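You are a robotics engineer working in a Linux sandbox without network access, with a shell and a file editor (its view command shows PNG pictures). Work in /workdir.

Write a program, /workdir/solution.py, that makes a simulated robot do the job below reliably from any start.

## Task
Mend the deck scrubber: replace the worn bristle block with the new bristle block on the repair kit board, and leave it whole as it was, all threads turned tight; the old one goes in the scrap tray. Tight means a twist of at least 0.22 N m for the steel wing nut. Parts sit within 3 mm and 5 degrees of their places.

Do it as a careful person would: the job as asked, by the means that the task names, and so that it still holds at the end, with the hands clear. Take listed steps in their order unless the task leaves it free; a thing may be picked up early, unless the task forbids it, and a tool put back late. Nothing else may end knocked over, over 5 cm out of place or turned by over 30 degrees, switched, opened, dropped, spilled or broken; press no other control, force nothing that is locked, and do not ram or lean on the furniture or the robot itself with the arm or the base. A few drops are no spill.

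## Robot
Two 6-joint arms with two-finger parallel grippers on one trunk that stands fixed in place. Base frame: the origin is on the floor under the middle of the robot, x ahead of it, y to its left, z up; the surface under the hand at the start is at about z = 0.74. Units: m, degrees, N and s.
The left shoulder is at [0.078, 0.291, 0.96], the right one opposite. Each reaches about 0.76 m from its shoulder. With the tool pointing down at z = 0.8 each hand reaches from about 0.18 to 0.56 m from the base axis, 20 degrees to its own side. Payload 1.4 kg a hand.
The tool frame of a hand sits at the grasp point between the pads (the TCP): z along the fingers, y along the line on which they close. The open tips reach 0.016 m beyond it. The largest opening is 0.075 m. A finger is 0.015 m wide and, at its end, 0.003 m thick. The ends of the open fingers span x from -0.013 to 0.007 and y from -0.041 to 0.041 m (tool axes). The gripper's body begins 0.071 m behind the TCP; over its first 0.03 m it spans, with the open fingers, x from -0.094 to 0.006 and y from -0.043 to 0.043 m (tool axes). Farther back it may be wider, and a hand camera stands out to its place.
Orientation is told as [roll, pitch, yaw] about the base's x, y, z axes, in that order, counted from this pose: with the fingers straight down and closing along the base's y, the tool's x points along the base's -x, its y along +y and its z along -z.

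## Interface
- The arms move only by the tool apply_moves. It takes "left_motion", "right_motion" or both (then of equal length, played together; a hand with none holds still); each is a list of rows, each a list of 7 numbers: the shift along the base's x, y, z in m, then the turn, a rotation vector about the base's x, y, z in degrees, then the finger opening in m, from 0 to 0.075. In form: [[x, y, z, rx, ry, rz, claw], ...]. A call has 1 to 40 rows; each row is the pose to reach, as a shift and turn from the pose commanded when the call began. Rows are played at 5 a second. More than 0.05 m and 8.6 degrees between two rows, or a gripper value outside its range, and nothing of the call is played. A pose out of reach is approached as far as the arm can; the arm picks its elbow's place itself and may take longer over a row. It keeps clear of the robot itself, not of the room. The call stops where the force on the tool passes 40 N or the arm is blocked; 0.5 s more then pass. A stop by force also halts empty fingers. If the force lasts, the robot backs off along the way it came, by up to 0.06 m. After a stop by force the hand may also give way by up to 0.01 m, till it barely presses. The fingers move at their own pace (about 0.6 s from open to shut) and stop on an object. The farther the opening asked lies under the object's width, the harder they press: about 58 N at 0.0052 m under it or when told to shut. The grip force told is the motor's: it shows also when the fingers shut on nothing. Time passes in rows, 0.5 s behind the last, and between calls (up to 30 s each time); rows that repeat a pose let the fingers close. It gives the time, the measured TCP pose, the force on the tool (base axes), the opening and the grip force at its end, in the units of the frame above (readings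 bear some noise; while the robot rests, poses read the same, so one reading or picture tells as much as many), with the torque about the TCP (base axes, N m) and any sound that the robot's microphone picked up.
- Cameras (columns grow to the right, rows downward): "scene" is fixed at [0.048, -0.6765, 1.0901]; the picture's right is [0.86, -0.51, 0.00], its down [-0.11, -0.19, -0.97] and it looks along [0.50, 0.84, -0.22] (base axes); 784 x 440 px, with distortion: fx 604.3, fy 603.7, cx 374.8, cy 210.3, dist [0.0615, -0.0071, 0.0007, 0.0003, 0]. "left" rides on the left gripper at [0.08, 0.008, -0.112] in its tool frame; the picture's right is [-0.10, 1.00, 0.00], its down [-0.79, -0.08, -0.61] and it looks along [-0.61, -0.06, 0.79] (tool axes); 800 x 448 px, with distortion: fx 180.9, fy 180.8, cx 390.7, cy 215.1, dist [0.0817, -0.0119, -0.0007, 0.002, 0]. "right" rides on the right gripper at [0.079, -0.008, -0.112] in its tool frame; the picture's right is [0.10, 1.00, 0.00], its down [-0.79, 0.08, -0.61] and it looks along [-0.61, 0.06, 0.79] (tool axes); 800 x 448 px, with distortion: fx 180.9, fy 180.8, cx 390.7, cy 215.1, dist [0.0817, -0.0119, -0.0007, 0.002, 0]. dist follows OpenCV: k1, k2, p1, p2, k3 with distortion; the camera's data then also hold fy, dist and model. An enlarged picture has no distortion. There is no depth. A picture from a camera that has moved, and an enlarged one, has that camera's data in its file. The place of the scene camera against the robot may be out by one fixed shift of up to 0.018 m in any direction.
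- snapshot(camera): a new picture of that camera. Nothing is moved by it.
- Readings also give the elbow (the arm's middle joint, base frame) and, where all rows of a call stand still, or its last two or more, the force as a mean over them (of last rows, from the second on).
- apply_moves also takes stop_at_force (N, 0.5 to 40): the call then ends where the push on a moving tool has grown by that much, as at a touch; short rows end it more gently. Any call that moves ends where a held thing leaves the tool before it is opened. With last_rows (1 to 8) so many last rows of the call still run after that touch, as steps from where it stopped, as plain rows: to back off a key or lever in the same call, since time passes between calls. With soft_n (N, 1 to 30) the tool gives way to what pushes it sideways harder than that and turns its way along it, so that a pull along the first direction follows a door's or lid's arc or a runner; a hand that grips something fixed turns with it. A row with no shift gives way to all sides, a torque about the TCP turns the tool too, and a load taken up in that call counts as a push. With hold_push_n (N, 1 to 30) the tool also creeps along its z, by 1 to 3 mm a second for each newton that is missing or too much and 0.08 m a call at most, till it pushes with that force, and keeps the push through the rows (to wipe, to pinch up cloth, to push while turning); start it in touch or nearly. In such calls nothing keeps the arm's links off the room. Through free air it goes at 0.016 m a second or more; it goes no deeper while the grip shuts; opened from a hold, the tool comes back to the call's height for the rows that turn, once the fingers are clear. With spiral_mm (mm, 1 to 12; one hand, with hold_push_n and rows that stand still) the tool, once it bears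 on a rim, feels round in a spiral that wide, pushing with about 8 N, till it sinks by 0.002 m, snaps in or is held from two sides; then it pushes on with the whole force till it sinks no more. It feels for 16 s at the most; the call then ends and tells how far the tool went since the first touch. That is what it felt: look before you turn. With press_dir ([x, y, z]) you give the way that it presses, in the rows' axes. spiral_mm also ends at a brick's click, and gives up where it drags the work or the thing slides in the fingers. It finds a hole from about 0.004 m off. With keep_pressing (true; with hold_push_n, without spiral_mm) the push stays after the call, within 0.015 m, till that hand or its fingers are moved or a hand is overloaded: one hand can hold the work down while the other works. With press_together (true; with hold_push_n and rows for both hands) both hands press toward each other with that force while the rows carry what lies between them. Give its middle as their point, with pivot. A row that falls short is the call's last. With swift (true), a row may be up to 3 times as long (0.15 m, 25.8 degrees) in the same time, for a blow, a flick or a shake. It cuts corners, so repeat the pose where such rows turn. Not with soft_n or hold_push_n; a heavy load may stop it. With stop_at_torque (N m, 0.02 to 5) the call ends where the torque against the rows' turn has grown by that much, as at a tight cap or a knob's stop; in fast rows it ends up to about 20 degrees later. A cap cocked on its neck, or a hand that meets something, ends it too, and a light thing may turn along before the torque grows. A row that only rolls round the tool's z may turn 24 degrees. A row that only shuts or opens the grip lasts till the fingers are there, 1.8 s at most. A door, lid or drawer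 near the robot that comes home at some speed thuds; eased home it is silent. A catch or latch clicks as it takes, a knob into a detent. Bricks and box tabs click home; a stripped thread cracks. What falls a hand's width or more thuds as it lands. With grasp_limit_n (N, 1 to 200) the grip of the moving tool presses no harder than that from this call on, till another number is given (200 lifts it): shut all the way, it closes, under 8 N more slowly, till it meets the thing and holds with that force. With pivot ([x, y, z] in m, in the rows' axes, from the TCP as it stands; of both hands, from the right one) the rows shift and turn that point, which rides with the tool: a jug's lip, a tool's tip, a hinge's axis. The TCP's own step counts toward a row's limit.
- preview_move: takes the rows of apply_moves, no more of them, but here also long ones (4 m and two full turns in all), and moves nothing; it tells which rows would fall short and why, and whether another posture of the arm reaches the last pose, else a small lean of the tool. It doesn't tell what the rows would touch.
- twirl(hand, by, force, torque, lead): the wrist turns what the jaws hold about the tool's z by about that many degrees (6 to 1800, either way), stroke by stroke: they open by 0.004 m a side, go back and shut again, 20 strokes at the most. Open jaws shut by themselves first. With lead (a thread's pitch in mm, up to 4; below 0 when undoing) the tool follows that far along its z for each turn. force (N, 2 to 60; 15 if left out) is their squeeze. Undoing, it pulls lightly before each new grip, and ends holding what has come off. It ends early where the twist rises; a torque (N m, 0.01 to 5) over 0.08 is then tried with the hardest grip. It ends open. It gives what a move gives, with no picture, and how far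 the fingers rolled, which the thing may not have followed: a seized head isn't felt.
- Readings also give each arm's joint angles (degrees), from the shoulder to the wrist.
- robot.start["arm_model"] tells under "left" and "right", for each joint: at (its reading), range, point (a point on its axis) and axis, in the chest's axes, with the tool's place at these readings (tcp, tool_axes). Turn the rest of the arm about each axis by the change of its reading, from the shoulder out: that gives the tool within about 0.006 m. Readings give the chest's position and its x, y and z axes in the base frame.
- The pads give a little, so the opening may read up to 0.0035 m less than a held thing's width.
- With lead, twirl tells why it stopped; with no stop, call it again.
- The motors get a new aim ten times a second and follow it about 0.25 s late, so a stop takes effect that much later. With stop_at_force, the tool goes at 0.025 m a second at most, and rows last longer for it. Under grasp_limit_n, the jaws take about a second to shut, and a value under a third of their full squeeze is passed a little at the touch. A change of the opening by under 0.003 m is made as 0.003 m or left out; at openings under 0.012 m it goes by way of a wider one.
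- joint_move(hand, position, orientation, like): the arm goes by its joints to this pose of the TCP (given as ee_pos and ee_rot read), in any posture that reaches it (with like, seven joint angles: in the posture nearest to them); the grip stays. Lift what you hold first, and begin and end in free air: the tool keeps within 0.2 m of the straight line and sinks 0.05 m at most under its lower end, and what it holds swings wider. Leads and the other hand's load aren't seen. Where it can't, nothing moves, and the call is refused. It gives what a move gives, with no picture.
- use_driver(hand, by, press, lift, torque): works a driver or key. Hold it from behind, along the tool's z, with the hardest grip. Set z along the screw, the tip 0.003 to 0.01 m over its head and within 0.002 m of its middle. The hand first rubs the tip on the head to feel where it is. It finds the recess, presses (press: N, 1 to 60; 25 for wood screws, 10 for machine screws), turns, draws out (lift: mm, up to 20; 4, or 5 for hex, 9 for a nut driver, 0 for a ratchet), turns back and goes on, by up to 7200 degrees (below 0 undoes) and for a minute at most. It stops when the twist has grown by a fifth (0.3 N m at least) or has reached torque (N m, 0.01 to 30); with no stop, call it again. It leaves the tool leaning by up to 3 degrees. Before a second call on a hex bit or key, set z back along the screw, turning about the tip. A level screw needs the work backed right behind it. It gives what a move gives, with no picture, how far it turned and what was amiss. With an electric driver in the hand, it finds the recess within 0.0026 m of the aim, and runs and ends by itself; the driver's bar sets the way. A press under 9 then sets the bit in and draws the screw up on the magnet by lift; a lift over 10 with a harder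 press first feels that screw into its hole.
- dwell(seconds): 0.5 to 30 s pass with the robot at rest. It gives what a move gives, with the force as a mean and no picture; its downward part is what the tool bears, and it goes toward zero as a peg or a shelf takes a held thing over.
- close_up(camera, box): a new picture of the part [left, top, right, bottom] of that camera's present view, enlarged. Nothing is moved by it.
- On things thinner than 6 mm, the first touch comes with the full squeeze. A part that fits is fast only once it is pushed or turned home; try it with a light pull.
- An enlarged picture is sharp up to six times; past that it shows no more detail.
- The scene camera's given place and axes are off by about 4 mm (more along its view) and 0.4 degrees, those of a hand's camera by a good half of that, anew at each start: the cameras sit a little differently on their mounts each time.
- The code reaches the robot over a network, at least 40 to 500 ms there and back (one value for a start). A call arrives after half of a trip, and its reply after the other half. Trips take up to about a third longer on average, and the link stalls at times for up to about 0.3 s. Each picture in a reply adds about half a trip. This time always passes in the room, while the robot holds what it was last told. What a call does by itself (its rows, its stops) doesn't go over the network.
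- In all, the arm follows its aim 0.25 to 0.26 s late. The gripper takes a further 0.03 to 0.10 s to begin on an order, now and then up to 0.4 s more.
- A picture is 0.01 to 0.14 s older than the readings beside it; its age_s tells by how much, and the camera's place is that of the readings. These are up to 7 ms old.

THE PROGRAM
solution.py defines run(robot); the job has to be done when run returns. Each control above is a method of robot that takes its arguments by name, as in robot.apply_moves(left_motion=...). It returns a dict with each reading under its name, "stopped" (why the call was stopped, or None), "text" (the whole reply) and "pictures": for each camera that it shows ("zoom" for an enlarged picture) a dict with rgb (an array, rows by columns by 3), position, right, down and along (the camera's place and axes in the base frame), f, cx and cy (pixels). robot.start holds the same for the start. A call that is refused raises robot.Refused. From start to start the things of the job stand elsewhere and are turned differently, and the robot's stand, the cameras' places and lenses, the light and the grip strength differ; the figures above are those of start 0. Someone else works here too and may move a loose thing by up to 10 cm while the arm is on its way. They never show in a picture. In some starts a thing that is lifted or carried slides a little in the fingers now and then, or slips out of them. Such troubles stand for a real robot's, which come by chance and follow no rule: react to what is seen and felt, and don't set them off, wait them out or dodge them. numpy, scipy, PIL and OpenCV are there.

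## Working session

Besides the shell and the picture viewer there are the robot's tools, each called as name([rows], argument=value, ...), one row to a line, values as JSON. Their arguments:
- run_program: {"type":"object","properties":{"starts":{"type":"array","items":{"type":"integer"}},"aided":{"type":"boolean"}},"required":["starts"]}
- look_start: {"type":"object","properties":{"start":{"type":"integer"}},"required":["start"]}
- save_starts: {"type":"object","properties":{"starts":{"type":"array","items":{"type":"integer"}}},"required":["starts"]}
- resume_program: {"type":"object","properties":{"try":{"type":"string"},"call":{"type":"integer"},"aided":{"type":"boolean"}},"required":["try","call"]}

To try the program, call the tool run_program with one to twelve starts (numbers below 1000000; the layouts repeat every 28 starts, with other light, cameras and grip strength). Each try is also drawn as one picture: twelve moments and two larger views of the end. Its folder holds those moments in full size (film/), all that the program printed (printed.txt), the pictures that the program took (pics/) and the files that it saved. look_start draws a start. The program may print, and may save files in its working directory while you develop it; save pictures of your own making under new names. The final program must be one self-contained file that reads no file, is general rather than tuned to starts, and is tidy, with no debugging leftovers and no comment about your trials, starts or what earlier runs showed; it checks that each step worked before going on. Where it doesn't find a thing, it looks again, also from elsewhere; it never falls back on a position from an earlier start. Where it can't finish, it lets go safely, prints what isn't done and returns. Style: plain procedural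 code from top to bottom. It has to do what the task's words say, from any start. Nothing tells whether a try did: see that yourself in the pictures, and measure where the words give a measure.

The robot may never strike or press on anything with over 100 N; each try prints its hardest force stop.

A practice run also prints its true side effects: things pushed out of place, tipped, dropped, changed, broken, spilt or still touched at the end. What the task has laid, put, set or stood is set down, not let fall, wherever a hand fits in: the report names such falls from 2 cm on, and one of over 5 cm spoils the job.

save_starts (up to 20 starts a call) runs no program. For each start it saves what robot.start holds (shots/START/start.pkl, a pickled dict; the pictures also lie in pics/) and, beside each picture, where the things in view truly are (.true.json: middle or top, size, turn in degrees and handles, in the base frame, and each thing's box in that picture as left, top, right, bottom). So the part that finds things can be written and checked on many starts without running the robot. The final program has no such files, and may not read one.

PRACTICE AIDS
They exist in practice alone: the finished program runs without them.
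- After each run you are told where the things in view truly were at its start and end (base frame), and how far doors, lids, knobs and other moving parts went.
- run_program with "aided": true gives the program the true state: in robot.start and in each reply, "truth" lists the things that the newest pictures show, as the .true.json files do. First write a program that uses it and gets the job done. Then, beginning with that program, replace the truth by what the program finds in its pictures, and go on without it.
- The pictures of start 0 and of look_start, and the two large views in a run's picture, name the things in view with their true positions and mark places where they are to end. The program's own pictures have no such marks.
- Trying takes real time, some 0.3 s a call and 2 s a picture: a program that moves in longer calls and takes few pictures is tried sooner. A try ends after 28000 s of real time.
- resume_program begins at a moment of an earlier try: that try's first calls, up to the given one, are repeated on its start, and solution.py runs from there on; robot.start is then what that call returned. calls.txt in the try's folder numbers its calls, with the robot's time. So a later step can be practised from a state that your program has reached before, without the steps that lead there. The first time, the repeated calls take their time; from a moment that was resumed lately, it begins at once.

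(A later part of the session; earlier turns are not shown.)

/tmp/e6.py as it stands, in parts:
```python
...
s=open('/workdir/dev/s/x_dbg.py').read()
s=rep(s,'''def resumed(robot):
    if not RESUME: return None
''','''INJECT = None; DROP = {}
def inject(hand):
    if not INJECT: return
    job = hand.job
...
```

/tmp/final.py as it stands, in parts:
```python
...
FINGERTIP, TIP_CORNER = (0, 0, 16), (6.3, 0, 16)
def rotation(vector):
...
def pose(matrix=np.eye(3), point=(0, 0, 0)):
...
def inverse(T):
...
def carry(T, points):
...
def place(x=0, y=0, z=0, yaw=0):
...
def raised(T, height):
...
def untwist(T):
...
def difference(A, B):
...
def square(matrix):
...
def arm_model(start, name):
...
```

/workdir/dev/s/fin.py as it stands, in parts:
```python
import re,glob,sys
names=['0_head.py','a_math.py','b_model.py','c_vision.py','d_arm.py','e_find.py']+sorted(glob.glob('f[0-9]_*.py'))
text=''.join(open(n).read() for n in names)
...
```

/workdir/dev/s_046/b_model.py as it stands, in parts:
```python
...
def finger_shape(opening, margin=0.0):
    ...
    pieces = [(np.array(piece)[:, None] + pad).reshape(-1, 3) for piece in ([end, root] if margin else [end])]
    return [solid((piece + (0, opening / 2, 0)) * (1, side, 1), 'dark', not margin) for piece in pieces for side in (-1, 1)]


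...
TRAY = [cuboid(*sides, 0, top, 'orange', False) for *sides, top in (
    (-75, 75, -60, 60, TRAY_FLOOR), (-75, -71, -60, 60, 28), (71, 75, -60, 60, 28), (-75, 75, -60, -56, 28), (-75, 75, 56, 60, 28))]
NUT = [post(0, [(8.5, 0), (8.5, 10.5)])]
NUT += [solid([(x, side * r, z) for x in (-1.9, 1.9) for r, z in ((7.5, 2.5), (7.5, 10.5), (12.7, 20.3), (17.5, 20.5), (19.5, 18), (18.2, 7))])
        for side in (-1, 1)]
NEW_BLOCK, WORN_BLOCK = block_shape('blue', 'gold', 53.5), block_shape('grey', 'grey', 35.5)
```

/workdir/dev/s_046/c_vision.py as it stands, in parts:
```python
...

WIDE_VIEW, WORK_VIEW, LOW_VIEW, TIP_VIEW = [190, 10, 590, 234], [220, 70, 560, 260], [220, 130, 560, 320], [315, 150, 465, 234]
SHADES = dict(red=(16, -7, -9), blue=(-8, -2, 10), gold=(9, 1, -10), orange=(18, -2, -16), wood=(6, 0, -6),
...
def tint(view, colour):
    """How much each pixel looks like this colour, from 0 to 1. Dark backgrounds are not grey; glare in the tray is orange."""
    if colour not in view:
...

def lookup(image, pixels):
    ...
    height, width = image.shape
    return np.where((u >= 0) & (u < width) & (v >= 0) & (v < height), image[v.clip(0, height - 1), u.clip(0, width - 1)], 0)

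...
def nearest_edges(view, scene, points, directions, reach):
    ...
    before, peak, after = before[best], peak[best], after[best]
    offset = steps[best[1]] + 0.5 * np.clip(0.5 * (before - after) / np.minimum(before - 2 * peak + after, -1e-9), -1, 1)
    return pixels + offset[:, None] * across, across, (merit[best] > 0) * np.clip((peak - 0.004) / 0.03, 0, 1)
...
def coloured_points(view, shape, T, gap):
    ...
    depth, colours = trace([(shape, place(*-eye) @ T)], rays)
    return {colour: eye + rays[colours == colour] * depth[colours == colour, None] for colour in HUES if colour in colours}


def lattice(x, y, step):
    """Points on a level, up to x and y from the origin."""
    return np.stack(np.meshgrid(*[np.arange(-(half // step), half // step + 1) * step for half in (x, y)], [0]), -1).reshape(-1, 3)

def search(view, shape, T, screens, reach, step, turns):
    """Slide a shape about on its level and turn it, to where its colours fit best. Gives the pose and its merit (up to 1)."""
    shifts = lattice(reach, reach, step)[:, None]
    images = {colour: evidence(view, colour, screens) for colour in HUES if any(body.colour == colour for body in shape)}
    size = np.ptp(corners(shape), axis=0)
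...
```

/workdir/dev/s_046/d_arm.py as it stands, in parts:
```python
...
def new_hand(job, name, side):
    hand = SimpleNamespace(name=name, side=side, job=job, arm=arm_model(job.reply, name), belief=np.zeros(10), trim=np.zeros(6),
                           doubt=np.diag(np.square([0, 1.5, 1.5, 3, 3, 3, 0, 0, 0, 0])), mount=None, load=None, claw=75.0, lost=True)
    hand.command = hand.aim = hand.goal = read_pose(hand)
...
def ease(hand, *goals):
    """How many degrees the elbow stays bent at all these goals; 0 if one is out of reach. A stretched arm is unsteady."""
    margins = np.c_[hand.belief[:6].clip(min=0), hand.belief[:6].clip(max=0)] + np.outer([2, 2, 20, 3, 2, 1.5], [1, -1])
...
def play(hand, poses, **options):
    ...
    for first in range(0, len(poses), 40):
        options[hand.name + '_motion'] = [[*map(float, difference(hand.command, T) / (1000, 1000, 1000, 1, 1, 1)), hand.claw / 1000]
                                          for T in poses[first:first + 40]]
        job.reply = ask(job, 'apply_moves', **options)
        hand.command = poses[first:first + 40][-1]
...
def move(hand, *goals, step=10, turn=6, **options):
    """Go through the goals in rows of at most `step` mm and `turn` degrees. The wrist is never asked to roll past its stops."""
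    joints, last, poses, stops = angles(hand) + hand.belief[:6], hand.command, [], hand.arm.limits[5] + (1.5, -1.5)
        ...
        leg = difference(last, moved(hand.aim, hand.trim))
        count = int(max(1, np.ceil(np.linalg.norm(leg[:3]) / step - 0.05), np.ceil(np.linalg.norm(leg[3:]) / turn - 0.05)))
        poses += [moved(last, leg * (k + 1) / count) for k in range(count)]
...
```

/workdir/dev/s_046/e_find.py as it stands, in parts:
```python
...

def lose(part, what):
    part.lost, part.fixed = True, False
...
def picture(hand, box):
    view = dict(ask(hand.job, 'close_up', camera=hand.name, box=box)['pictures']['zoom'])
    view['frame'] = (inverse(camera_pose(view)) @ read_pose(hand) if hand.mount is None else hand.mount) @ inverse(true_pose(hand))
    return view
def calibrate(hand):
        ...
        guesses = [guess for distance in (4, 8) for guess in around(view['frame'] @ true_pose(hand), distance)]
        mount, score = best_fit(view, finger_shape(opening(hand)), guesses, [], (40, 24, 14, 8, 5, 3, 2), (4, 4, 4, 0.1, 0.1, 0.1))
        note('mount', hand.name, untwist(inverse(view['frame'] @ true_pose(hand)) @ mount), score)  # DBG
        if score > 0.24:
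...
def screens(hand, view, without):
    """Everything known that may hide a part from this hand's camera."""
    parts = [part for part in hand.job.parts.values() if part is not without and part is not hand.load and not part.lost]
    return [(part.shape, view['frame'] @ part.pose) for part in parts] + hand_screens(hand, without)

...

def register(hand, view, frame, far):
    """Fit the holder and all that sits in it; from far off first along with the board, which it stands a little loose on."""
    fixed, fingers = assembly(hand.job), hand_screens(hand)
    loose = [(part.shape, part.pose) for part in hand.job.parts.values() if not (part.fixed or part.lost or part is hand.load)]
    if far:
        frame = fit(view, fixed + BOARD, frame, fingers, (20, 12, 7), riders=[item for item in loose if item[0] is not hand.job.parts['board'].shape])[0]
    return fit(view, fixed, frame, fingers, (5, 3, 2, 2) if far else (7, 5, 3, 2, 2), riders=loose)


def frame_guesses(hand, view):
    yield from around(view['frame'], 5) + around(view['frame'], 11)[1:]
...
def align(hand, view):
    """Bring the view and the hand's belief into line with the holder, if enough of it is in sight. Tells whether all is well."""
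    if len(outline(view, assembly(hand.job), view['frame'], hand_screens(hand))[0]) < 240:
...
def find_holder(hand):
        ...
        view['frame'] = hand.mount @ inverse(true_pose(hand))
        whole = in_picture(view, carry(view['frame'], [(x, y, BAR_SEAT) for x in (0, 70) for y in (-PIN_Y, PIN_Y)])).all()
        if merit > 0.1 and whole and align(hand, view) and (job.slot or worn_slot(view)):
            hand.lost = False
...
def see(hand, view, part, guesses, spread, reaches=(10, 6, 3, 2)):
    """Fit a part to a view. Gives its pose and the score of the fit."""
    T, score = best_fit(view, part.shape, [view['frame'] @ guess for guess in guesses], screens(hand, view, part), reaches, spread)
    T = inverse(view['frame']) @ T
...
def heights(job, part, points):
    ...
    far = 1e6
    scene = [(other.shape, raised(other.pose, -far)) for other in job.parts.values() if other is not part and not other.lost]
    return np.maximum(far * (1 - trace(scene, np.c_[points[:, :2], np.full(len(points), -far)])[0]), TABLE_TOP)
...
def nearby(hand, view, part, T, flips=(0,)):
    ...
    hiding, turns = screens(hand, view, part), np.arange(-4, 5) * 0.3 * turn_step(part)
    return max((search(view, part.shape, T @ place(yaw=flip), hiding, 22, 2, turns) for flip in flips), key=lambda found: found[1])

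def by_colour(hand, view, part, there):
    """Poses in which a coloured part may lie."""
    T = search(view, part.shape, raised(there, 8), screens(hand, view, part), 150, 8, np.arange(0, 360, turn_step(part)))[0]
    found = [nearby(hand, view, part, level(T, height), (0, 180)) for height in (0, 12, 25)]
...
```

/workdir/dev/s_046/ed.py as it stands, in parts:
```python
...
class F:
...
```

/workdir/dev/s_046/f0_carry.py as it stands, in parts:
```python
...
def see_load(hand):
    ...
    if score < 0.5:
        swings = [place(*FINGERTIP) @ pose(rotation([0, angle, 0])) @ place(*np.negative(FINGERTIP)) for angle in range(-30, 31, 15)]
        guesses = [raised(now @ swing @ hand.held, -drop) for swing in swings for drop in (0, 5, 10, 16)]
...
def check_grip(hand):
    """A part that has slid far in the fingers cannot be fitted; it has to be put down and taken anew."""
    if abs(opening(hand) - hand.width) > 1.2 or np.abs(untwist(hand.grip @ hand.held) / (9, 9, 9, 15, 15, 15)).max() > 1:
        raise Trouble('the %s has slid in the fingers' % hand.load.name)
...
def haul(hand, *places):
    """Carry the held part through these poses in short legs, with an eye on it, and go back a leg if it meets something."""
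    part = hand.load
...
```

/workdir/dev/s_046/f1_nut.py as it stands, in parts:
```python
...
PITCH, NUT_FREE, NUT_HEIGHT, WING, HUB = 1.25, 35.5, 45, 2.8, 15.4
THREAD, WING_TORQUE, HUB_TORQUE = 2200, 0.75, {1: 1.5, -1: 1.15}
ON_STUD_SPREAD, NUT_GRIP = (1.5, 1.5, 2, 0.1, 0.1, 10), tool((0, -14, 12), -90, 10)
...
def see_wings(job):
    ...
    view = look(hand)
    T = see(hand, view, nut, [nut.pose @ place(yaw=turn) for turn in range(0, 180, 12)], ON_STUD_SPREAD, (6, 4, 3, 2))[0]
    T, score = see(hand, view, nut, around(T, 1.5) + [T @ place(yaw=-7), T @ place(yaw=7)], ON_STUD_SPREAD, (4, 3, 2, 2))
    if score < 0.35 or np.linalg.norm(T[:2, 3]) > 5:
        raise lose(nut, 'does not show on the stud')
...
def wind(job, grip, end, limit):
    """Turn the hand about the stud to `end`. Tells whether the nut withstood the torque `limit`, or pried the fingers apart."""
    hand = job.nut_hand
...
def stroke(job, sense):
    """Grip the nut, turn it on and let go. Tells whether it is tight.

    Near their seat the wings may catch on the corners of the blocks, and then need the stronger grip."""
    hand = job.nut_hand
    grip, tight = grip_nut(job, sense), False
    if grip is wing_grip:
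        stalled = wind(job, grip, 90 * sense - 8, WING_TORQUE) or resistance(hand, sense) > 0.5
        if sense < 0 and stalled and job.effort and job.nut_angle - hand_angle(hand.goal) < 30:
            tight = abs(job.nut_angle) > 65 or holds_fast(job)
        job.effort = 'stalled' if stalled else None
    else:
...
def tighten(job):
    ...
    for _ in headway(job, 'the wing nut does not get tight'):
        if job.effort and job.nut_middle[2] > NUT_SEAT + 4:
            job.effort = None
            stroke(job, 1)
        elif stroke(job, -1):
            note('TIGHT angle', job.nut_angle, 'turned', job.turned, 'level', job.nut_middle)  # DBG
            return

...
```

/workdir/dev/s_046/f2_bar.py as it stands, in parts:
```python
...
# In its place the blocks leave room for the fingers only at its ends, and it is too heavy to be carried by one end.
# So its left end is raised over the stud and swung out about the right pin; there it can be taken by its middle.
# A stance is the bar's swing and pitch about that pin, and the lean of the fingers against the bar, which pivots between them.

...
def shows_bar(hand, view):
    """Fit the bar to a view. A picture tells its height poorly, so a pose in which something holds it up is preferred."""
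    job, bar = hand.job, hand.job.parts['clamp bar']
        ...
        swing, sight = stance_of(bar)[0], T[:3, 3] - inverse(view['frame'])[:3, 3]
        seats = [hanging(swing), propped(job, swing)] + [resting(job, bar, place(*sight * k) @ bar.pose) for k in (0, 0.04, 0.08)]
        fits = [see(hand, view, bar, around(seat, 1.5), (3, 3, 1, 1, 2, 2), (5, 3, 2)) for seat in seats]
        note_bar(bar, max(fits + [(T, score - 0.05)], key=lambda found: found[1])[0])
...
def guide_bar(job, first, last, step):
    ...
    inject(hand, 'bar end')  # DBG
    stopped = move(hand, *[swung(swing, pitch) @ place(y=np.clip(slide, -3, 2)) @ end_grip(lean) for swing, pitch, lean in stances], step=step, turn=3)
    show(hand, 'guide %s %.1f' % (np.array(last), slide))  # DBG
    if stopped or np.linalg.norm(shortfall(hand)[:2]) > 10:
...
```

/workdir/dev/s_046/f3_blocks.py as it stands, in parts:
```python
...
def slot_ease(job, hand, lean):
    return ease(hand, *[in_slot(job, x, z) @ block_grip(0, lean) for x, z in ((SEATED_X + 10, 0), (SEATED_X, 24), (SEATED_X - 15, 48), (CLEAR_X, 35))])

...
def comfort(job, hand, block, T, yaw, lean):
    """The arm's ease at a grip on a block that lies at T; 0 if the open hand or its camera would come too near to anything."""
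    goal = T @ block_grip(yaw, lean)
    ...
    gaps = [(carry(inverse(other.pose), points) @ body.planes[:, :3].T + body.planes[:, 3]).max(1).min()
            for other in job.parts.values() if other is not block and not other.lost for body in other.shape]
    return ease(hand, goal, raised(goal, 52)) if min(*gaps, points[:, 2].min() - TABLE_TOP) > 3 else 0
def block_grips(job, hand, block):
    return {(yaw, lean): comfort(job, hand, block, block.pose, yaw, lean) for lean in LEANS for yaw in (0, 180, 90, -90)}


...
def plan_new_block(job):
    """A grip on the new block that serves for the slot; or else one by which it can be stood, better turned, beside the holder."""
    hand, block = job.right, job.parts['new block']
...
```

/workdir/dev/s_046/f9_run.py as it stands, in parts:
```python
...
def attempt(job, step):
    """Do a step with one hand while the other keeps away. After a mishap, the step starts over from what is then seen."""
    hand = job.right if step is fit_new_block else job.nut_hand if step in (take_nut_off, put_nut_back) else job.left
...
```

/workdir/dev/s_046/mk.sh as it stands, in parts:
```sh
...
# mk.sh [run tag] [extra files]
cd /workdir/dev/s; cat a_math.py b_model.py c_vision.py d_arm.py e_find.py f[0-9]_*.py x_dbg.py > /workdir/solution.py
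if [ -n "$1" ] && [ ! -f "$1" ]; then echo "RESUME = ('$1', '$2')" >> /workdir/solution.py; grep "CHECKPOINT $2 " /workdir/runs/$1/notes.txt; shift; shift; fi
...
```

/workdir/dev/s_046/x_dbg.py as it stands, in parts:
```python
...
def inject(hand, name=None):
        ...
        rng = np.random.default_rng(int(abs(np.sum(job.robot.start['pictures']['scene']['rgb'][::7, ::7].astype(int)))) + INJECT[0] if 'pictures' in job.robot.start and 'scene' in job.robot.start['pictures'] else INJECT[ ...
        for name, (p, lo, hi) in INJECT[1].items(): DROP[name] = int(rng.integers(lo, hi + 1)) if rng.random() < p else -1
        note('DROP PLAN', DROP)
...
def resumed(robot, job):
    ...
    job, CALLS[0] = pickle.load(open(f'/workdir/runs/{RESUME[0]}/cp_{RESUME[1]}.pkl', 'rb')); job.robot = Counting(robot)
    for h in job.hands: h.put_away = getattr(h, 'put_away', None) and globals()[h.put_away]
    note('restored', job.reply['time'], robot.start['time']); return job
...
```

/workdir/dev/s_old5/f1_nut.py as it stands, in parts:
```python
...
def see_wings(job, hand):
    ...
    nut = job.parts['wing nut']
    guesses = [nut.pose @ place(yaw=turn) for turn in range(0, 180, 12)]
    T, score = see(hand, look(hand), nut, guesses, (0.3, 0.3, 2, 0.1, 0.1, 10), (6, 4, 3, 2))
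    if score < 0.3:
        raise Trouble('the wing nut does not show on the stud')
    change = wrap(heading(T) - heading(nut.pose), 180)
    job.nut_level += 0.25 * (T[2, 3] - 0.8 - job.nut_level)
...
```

```bash
cd /workdir/dev/s; cat > /tmp/e.py <<'EOF'
exec(open('/workdir/dev/s/ed.py').read())
with F('b_model.py') as f:
    f.rep("    return [solid((piece + (0, opening / 2, 0)) * (1, side, 1), 'dark', not margin) for piece in pieces for side in (-1, 1)]",
          "    return [solid((piece + (0, opening / 2, 0)) * (1, side, 1), 'dark', not margin)\n            for piece in pieces for side in (-1, 1)]")
    f.rep("    (-75, 75, -60, 60, TRAY_FLOOR), (-75, -71, -60, 60, 28), (71, 75, -60, 60, 28), (-75, 75, -60, -56, 28), (-75, 75, 56, 60, 28))]",
          "    (-75, 75, -60, 60, TRAY_FLOOR), (-75, -71, -60, 60, 28), (71, 75, -60, 60, 28),\n    (-75, 75, -60, -56, 28), (-75, 75, 56, 60, 28))]")
    f.rep("""NUT = [post(0, [(8.5, 0), (8.5, 10.5)])]
NUT += [solid([(x, side * r, z) for x in (-1.9, 1.9) for r, z in ((7.5, 2.5), (7.5, 10.5), (12.7, 20.3), (17.5, 20.5), (19.5, 18), (18.2, 7))])
        for side in (-1, 1)]""","""WING_OUTLINE = (7.5, 2.5), (7.5, 10.5), (12.7, 20.3), (17.5, 20.5), (19.5, 18), (18.2, 7)
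NUT = [post(0, [(8.5, 0), (8.5, 10.5)])]
NUT += [solid([(x, side * r, z) for x in (-1.9, 1.9) for r, z in WING_OUTLINE]) for side in (-1, 1)]""")
with F('c_vision.py') as f:
    f.rep("WIDE_VIEW, WORK_VIEW, LOW_VIEW, TIP_VIEW = [190, 10, 590, 234], [220, 70, 560, 260], [220, 130, 560, 320], [315, 150, 465, 234]",
          "WIDE_VIEW, WORK_VIEW = [190, 10, 590, 234], [220, 70, 560, 260]\nLOW_VIEW, TIP_VIEW = [220, 130, 560, 320], [315, 150, 465, 234]")
    f.rep("How much each pixel looks like this colour, from 0 to 1. Dark backgrounds are not grey; glare in the tray is orange.",
          "How much each pixel has this colour, from 0 to 1. Dark backgrounds are not grey; glare in the tray is orange.")
    f.rep("    return np.where((u >= 0) & (u < width) & (v >= 0) & (v < height), image[v.clip(0, height - 1), u.clip(0, width - 1)], 0)",
          "    inside = (u >= 0) & (u < width) & (v >= 0) & (v < height)\n    return np.where(inside, image[v.clip(0, height - 1), u.clip(0, width - 1)], 0)")
    f.rep("    offset = steps[best[1]] + 0.5 * np.clip(0.5 * (before - after) / np.minimum(before - 2 * peak + after, -1e-9), -1, 1)",
          "    vertex = 0.5 * (before - after) / np.minimum(before - 2 * peak + after, -1e-9)\n    offset = steps[best[1]] + 0.5 * np.clip(vertex, -1, 1)")
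    f.rep("    return {colour: eye + rays[colours == colour] * depth[colours == colour, None] for colour in HUES if colour in colours}",
          "    return {colour: eye + rays[colours == colour] * depth[colours == colour, None]\n            for colour in HUES if colour in colours}")
    f.rep("    return np.stack(np.meshgrid(*[np.arange(-(half // step), half // step + 1) * step for half in (x, y)], [0]), -1).reshape(-1, 3)",
          "    ticks = [np.arange(-(half // step), half // step + 1) * step for half in (x, y)]\n    return np.stack(np.meshgrid(*ticks, [0]), -1).reshape(-1, 3)")
    f.rep("Slide a shape about on its level and turn it, to where its colours fit best. Gives the pose and its merit (up to 1).",
          "Slide and turn a shape on its level to where its colours fit best. Gives the pose and its merit (up to 1).")
    f.rep("    images = {colour: evidence(view, colour, screens) for colour in HUES if any(body.colour == colour for body in shape)}",
          "    images = {colour: evidence(view, colour, screens) for colour in HUES.keys() & {body.colour for body in shape}}")
with F('d_arm.py') as f:
    f.rep("""    hand = SimpleNamespace(name=name, side=side, job=job, arm=arm_model(job.reply, name), belief=np.zeros(10), trim=np.zeros(6),
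                           doubt=np.diag(np.square([0, 1.5, 1.5, 3, 3, 3, 0, 0, 0, 0])), mount=None, load=None, claw=75.0, lost=True)""",
"""    hand = SimpleNamespace(name=name, side=side, job=job, arm=arm_model(job.reply, name), mount=None, lost=True,
                           belief=np.zeros(10), doubt=np.diag(np.square([0, 1.5, 1.5, 3, 3, 3, 0, 0, 0, 0])),
                           trim=np.zeros(6), load=None, claw=75.0)""")
    f.rep("How many degrees the elbow stays bent at all these goals; 0 if one is out of reach. A stretched arm is unsteady.",
          "The elbow's least bend at these goals, or 0 if one is out of reach. A stretched arm is unsteady.")
    f.rep("""        options[hand.name + '_motion'] = [[*map(float, difference(hand.command, T) / (1000, 1000, 1000, 1, 1, 1)), hand.claw / 1000]
                                          for T in poses[first:first + 40]]
""","""        rows = [np.r_[difference(hand.command, T), hand.claw] for T in poses[first:first + 40]]
        options[hand.name + '_motion'] = np.divide(rows, (1000, 1000, 1000, 1, 1, 1, 1000)).tolist()
""")
    f.rep("Go through the goals in rows of at most `step` mm and `turn` degrees. The wrist is never asked to roll past its stops.",
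          "Go through the goals in rows of at most `step` mm and `turn` degrees, with the wrist's roll within its stops.")
    f.rep("        count = int(max(1, np.ceil(np.linalg.norm(leg[:3]) / step - 0.05), np.ceil(np.linalg.norm(leg[3:]) / turn - 0.05)))",
          "        count = max(1, int(np.ceil(max(np.linalg.norm(leg[:3]) / step, np.linalg.norm(leg[3:]) / turn) - 0.05)))")
with F('e_find.py') as f:
    f.rep("    view['frame'] = (inverse(camera_pose(view)) @ read_pose(hand) if hand.mount is None else hand.mount) @ inverse(true_pose(hand))",
          "    mount = inverse(camera_pose(view)) @ read_pose(hand) if hand.mount is None else hand.mount\n    view['frame'] = mount @ inverse(true_pose(hand))")
    f.rep("        mount, score = best_fit(view, finger_shape(opening(hand)), guesses, [], (40, 24, 14, 8, 5, 3, 2), (4, 4, 4, 0.1, 0.1, 0.1))",
          "        mount, score = best_fit(view, finger_shape(opening(hand)), guesses, [],\n                                (40, 24, 14, 8, 5, 3, 2), (4, 4, 4, 0.1, 0.1, 0.1))")
    f.rep("""    parts = [part for part in hand.job.parts.values() if part is not without and part is not hand.load and not part.lost]
    return [(part.shape, view['frame'] @ part.pose) for part in parts] + hand_screens(hand, without)""",
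"""    parts = known_parts(hand.job, without, hand.load)
    return [(part.shape, view['frame'] @ part.pose) for part in parts] + hand_screens(hand, without)""")
    f.rep("def lose(part, what):","""def known_parts(job, *without):
    return [part for part in job.parts.values() if not part.lost and all(part is not other for other in without)]


def lose(part, what):""")
    f.d('register','''
def register(hand, view, frame, far):
    """Fit the holder and all that sits in it; from far off first along with the board, on which it has some play."""
    fixed, fingers = assembly(hand.job), hand_screens(hand)
    loose = [(part.shape, part.pose) for part in known_parts(hand.job, hand.load) if not part.fixed]
    if far:
        on_board = [(shape, T) for shape, T in loose if shape is not BOARD]
        frame = fit(view, fixed + BOARD, frame, fingers, (20, 12, 7), riders=on_board)[0]
    return fit(view, fixed, frame, fingers, (5, 3, 2, 2) if far else (7, 5, 3, 2, 2), riders=loose)
''')
    f.rep("Bring the view and the hand's belief into line with the holder, if enough of it is in sight. Tells whether all is well.",
          "Bring the view and the hand's belief into line with the holder, if enough of it shows. False if that fails.")
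    f.rep("        whole = in_picture(view, carry(view['frame'], [(x, y, BAR_SEAT) for x in (0, 70) for y in (-PIN_Y, PIN_Y)])).all()",
          "        ends = carry(view['frame'], [(x, y, BAR_SEAT) for x in (0, 70) for y in (-PIN_Y, PIN_Y)])")
    f.rep("if merit > 0.1 and whole and align","if merit > 0.1 and in_picture(view, ends).all() and align")
    f.rep("    T, score = best_fit(view, part.shape, [view['frame'] @ guess for guess in guesses], screens(hand, view, part), reaches, spread)",
          "    guesses = [view['frame'] @ guess for guess in guesses]\n    T, score = best_fit(view, part.shape, guesses, screens(hand, view, part), reaches, spread)")
    f.rep("    scene = [(other.shape, raised(other.pose, -far)) for other in job.parts.values() if other is not part and not other.lost]",
          "    scene = [(other.shape, raised(other.pose, -far)) for other in known_parts(job, part)]")
    f.rep("    return max((search(view, part.shape, T @ place(yaw=flip), hiding, 22, 2, turns) for flip in flips), key=lambda found: found[1])",
          "    fits = [search(view, part.shape, T @ place(yaw=flip), hiding, 22, 2, turns) for flip in flips]\n    return max(fits, key=lambda found: found[1])")
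    f.rep("    T = search(view, part.shape, raised(there, 8), screens(hand, view, part), 150, 8, np.arange(0, 360, turn_step(part)))[0]",
          "    turns = np.arange(0, 360, turn_step(part))\n    T = search(view, part.shape, raised(there, 8), screens(hand, view, part), 150, 8, turns)[0]")
with F('f0_carry.py') as f:
    f.rep("        swings = [place(*FINGERTIP) @ pose(rotation([0, angle, 0])) @ place(*np.negative(FINGERTIP)) for angle in range(-30, 31, 15)]",
          "        tip = place(*FINGERTIP)\n        swings = [tip @ pose(rotation([0, angle, 0])) @ inverse(tip) for angle in range(-30, 31, 15)]")
    f.rep("    if abs(opening(hand) - hand.width) > 1.2 or np.abs(untwist(hand.grip @ hand.held) / (9, 9, 9, 15, 15, 15)).max() > 1:",
          "    slip = np.abs(untwist(hand.grip @ hand.held))\n    if abs(opening(hand) - hand.width) > 1.2 or slip[:3].max() > 9 or slip[3:].max() > 15:")
    f.rep("Carry the held part through these poses in short legs, with an eye on it, and go back a leg if it meets something.",
          "Carry the held part through these poses in short legs, with an eye on it; go back a leg if it meets anything.")
with F('f1_nut.py') as f:
    f.rep("""    T = see(hand, view, nut, [nut.pose @ place(yaw=turn) for turn in range(0, 180, 12)], ON_STUD_SPREAD, (6, 4, 3, 2))[0]
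    T, score = see(hand, view, nut, around(T, 1.5) + [T @ place(yaw=-7), T @ place(yaw=7)], ON_STUD_SPREAD, (4, 3, 2, 2))
""","""    guesses = [nut.pose @ place(yaw=turn) for turn in range(0, 180, 12)]
    T = see(hand, view, nut, guesses, ON_STUD_SPREAD, (6, 4, 3, 2))[0]
    guesses = around(T, 1.5) + [T @ place(yaw=-7), T @ place(yaw=7)]
    T, score = see(hand, view, nut, guesses, ON_STUD_SPREAD, (4, 3, 2, 2))
""")
    f.rep("Turn the hand about the stud to `end`. Tells whether the nut withstood the torque `limit`, or pried the fingers apart.",
          "Turn the hand about the stud to `end`. Tells whether the nut withstood `limit` (N m) or pried the fingers.")
with F('f2_bar.py') as f:
    f.rep("""# So its left end is raised over the stud and swung out about the right pin; there it can be taken by its middle.
# A stance is the bar's swing and pitch about that pin, and the lean of the fingers against the bar, which pivots between them.""",
"""# So its left end is raised over the stud and swung out about the right pin; there it can be taken by its middle.
# A stance is the bar's swing and pitch about that pin, and the lean of the fingers, between which the bar pivots.""")
    f.rep("Fit the bar to a view. A picture tells its height poorly, so a pose in which something holds it up is preferred.",
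          "Fit the bar to a view. A picture tells its height poorly, so poses in which it is held up are preferred.")
    f.rep("        seats = [hanging(swing), propped(job, swing)] + [resting(job, bar, place(*sight * k) @ bar.pose) for k in (0, 0.04, 0.08)]",
          "        seats = [hanging(swing), propped(job, swing)]\n        seats += [resting(job, bar, place(*sight * farther) @ bar.pose) for farther in (0, 0.04, 0.08)]")
    f.rep("""    stopped = move(hand, *[swung(swing, pitch) @ place(y=np.clip(slide, -3, 2)) @ end_grip(lean) for swing, pitch, lean in stances], step=step, turn=3)
""","""    goals = [swung(swing, pitch) @ place(y=np.clip(slide, -3, 2)) @ end_grip(lean) for swing, pitch, lean in stances]
    stopped = move(hand, *goals, step=step, turn=3)
""")
with F('f3_blocks.py') as f:
    f.rep("    return ease(hand, *[in_slot(job, x, z) @ block_grip(0, lean) for x, z in ((SEATED_X + 10, 0), (SEATED_X, 24), (SEATED_X - 15, 48), (CLEAR_X, 35))])",
          "    places = (SEATED_X + 10, 0), (SEATED_X, 24), (SEATED_X - 15, 48), (CLEAR_X, 35)\n    return ease(hand, *[in_slot(job, x, z) @ block_grip(0, lean) for x, z in places])")
    f.rep("The arm's ease at a grip on a block that lies at T; 0 if the open hand or its camera would come too near to anything.",
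          "The arm's ease at a grip on a block at T; 0 if the open hand or its camera would come too near to anything.")
    f.rep("            for other in job.parts.values() if other is not block and not other.lost for body in other.shape]",
          "            for other in known_parts(job, block) for body in other.shape]")
    f.rep("    return {(yaw, lean): comfort(job, hand, block, block.pose, yaw, lean) for lean in LEANS for yaw in (0, 180, 90, -90)}",
          "    return {(yaw, lean): comfort(job, hand, block, block.pose, yaw, lean)\n            for lean in LEANS for yaw in (0, 180, 90, -90)}")
    f.rep("A grip on the new block that serves for the slot; or else one by which it can be stood, better turned, beside the holder.",
          "A grip on the new block that serves for the slot, or else one to stand it, better turned, beside the holder.")
with F('f9_run.py') as f:
    f.rep("Do a step with one hand while the other keeps away. After a mishap, the step starts over from what is then seen.",
          "Do a step with one hand while the other keeps away. After a mishap it starts over from what is then seen.")
with F('x_dbg.py') as f:
    f.rep("        for name, (p, lo, hi) in INJECT[1].items(): DROP[name] =","        for n_, (p, lo, hi) in INJECT[1].items(): DROP[n_] =")
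    f.rep("    for h in job.hands: h.put_away = getattr","    job.parts['board'].shape = BOARD; job.parts['wing nut'].shape = NUT\n    for h in job.hands: h.put_away = getattr")
EOF
python3 /tmp/e.py; python3 fin.py /tmp/final.py; python3 undef.py /tmp/final.py;  awk 'length>120 {print FNR": "length": "$0}' /tmp/final.py | cut -c1-200; sed -n '/^def get_ready/,$p' /tmp/final.py; grep -n "'frame'\] is frame\|trail\|stroke " /tmp/final.py | head
```

```text
1808 lines 76469 bytes; longest 120 ; over 120: 0 over 130: 0
undefined {}
unused []
twice []
def get_ready(job):
    """Find the scrubber with both hands, and the slot with the worn block."""
    new_part(job, 'board', BOARD, place())
    new_part(job, 'holder', HOLDER, place(), True)
    new_part(job, 'clamp bar', BAR, place(z=BAR_SEAT), True)
    new_part(job, 'wing nut', NUT, place(z=NUT_SEAT))
    new_part(job, 'scrap tray', TRAY, place(20, 220)).lost = True
    new_part(job, 'new block', NEW_BLOCK, place(20, -220)).lost = True
    for slot in SLOTS:
        new_part(job, slot, NEW_BLOCK, place(SEATED_X, slot, PLATE_TOP), True)
    for hand in job.hands:
        park(hand)
    for hand in job.hands:
        jaws(hand, 75)
        calibrate(hand)
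        view = find_holder(hand)
        if not job.slot:
            job.slot = worn_slot(view)
            new_part(job, 'worn block', WORN_BLOCK, job.parts.pop(job.slot).pose, True)
        park(hand)
    job.nut_hand = choose_nut_hand(job)


def attempt(job, step):
    """Do a step with one hand while the other keeps away. After a mishap it starts over from what is then seen."""
    hand = job.right if step is fit_new_block else job.nut_hand if step in (take_nut_off, put_nut_back) else job.left
    for tries_left in range(6, -1, -1):
        try:
            park(job.left if hand is job.right else job.right)
            if hand.lost:
                find_holder(hand)
            return step(job)
        except Trouble as trouble:
            let_go(hand)
            if not tries_left:
                raise


def run(robot):
    job = SimpleNamespace(robot=robot, reply=robot.start, parts={}, slot=None, stand=STAND, regrip=False,
                          nut_middle=np.array([0, 0, NUT_SEAT]), nut_angle=-90, turned=0, effort=None)
    job.left, job.right = job.hands = new_hand(job, 'left', 1), new_hand(job, 'right', -1)
    steps = [take_nut_off, take_bar_off, scrap_worn_block, fit_new_block, put_bar_back, put_nut_back]
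    try:
        get_ready(job)
        while steps:
            attempt(job, steps[0])
            steps.pop(0)
    except Trouble as trouble:
        print('Not done, because %s: %s.' % (trouble, ', '.join(step.__name__.replace('_', ' ') for step in steps)))
    for hand in job.hands:
        with suppress(Trouble):
            park(hand)
786:    return view['frame'] is frame
946:    """Raise the held part, level, until all of it is about this high; under a load the joints trail by a good deal."""
1149:    """Allow one stroke after another for as long as they get the nut on."""
```

```bash
cd /workdir/dev/s; cat > /tmp/e.py <<'EOF'
exec(open('/workdir/dev/s/ed.py').read())
with F('f9_run.py') as f:
    f.rep("""            if not tries_left:
                raise
""","""            if not tries_left:
                raise
            print('Taking up the step again, because %s.' % trouble)
""")
with F('f1_nut.py') as f:
    f.rep('''    """Grip the nut, turn it on and let go. Tells whether it is tight.
''','''    """Grip the nut, turn it on and let go. Gives the twist that it withstood if it is tight, and else 0.
''')
    f.rep("    grip, tight = grip_nut(job, sense), False\n","    grip, tight = grip_nut(job, sense), 0\n")
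    f.rep("            tight = abs(job.nut_angle) > 65 or holds_fast(job)\n","            if abs(job.nut_angle) > 65 or holds_fast(job):\n                tight = resistance(hand, sense)\n")
    f.rep('''        elif stroke(job, -1):
''','''        elif (tight := stroke(job, -1)) > TIGHT:
            print('The wing nut withstands %.2f N m.' % tight)
''')
    f.rep("THREAD, WING_TORQUE, HUB_TORQUE = 2200, 0.75, {1: 1.5, -1: 1.15}","THREAD, TIGHT, WING_TORQUE, HUB_TORQUE = 2200, 0.35, 0.75, {1: 1.5, -1: 1.15}")
EOF
python3 /tmp/e.py; sed -n '/^def holds_fast/,/^def headway/p' f1_nut.py; cd /workdir/runs; for d in 046_* 042_*; do grep -B1 "^TIGHT" $d/notes.txt | grep "^stroke" | awk '{print $NF}'; done | tr '\n' ' '
```

```text
def holds_fast(job):
    """A tight nut withstands the way back too, unlike one that has caught on a block. It is then turned tight again."""
    hand = job.nut_hand
    angle, reached = hand_angle(hand.goal), resistance(hand, -1)
    return wind(job, wing_grip, angle + 27, max(0.7 * reached, 0.35)) and wind(job, wing_grip, angle - 10, WING_TORQUE)


def stroke(job, sense):
    """Grip the nut, turn it on and let go. Gives the twist that it withstood if it is tight, and else 0.

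    Near their seat the wings may catch on the corners of the blocks, and then need the stronger grip."""
    hand = job.nut_hand
    grip, tight = grip_nut(job, sense), 0
    if grip is wing_grip:
        stalled = wind(job, grip, 90 * sense - 8, WING_TORQUE) or resistance(hand, sense) > 0.5
        if sense < 0 and stalled and job.effort and job.nut_angle - hand_angle(hand.goal) < 30:
            if abs(job.nut_angle) > 65 or holds_fast(job):
                tight = resistance(hand, sense)
        job.effort = 'stalled' if stalled else None
    else:
        end = sense * min(sense * job.nut_angle + 65, 69)
        if not wind(job, grip, end, HUB_TORQUE[sense]) and resistance(hand, sense) > 0.35:
            wind(job, grip, end + 5 * sense, HUB_TORQUE[sense])
        job.effort = 'forced'
    reached = hand_angle(true_pose(hand))
    if grip is hub_grip:
        reached -= sense * min(20, abs(reached - job.nut_angle))
    wind_to(job, reached)
    hand.goal = grip(job, reached)
    release(hand, 22 if grip is hub_grip else 13, 24)
    return tight


def headway(job, complaint):
-2:1/0.57/4.0 -9:-5/0.72/4.0 -5:-2/0.54/4.1 -3:-0/0.64/4.3 -5:-2/0.64/3.9 -2:0/0.45/4.1 -3:0/0.67/4.5 -3:0/0.57/4.4 -2:1/0.63/4.0 2:5/0.63/4.2 -4:-1/0.65/4.2 -3:-0/0.63/3.9 2:6/0.63/4.1 -3:-0/0.60/3.8 -2:1/0.53/4.3 1:4/0.70/3.9 1:3/0.56/4.1 -1:2/0.64/4.2 -5:-2/0.67/4.0 -3:-1/0.62/4.2 -4:-1/0.57/4.2 -4:-1/0.58/4.4 -1:3/0.73/4.3 
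```

```bash
cd /workdir/dev/s; cat > /tmp/e.py <<'EOF'
exec(open('/workdir/dev/s/ed.py').read())
with F('f1_nut.py') as f:
    f.rep('''        if job.effort and job.nut_middle[2] > NUT_SEAT + 4:
            job.effort = None
            stroke(job, 1)
        elif (tight := stroke(job, -1)) > TIGHT:
            print('The wing nut withstands %.2f N m.' % tight)
''','''        sense = -1
        if job.effort and job.nut_middle[2] > NUT_SEAT + 4:
            sense, job.effort = 1, None
        withstood = stroke(job, sense)
        if withstood > TIGHT:
            print('The wing nut is tight: it withstands %.2f N m.' % withstood)
''')
    f.rep("    grip, tight = grip_nut(job, sense), 0\n","    grip, withstood = grip_nut(job, sense), 0\n")
    f.rep("                tight = resistance(hand, sense)\n","                withstood = resistance(hand, sense)\n")
    f.rep("    return tight\n","    return withstood\n")
EOF
python3 /tmp/e.py; python3 fin.py /workdir/solution.py; python3 undef.py /workdir/solution.py; python3 -m py_compile /workdir/solution.py; cp /workdir/solution.py /workdir/dev/final_047.py; grep -n "open(\|pickle\|DBG\|note(\|show(\|record(\|checkpoint\|inject" /workdir/solution.py
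# offline sanity check: refactored vision functions give the same fits as the previous version
cat > /tmp/cmp.py <<'EOF'
import sys,pickle,importlib.util,numpy as np,cv2,os
from types import SimpleNamespace
os.chdir('/tmp')
def mod(p,n):
    s=importlib.util.spec_from_file_location(n,p); m=importlib.util.module_from_spec(s); s.loader.exec_module(m); return m
old=mod('/workdir/runs/046_start76/solution.py','old'); new=mod('/workdir/solution.py','new')
old.record=lambda *a:None; old.note=lambda *a:None
log=pickle.load(open('/workdir/runs/046_start76/log.pkl','rb'))
def setup(m,e):
    sh={'board':m.BOARD,'holder':m.HOLDER,'clamp bar':m.BAR,'wing nut':m.NUT,'scrap tray':m.TRAY,'worn block':m.WORN_BLOCK}
    job=SimpleNamespace(parts={},reply={e['hand']+'_gripper_width':e['w']/1000,'time':0})
    for k,(T,fx) in e['parts'].items(): m.new_part(job,k,sh.get(k,m.NEW_BLOCK),T,fx)
    hand=SimpleNamespace(job=job,name=e['hand'],mount=e['mount'],load=None)
    return job,hand,dict(e['view'],rgb=cv2.imdecode(e['png'],1))
for i in [i for i,e in enumerate(log) if e['tag']=='new block'][:2]:
    out=[]
    for m in (old,new):
        job,hand,v=setup(m,log[i]); b=job.parts['new block']
        g=m.by_colour(hand,v,b,m.level(b.pose,0))
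        out.append(np.r_[m.register(hand,v,v['frame'],True)[0].ravel(),m.see(hand,v,b,g+[b.pose],m.BLOCK_SPREAD)[0].ravel(),np.ravel(g)])
    print(i,np.abs(out[0]-out[1]).max())
EOF
python3 /tmp/cmp.py
```

```text
1812 lines 76759 bytes; longest 120 ; over 120: 0 over 130: 0
undefined {}
unused []
twice []
133 0.0
134 0.0
```

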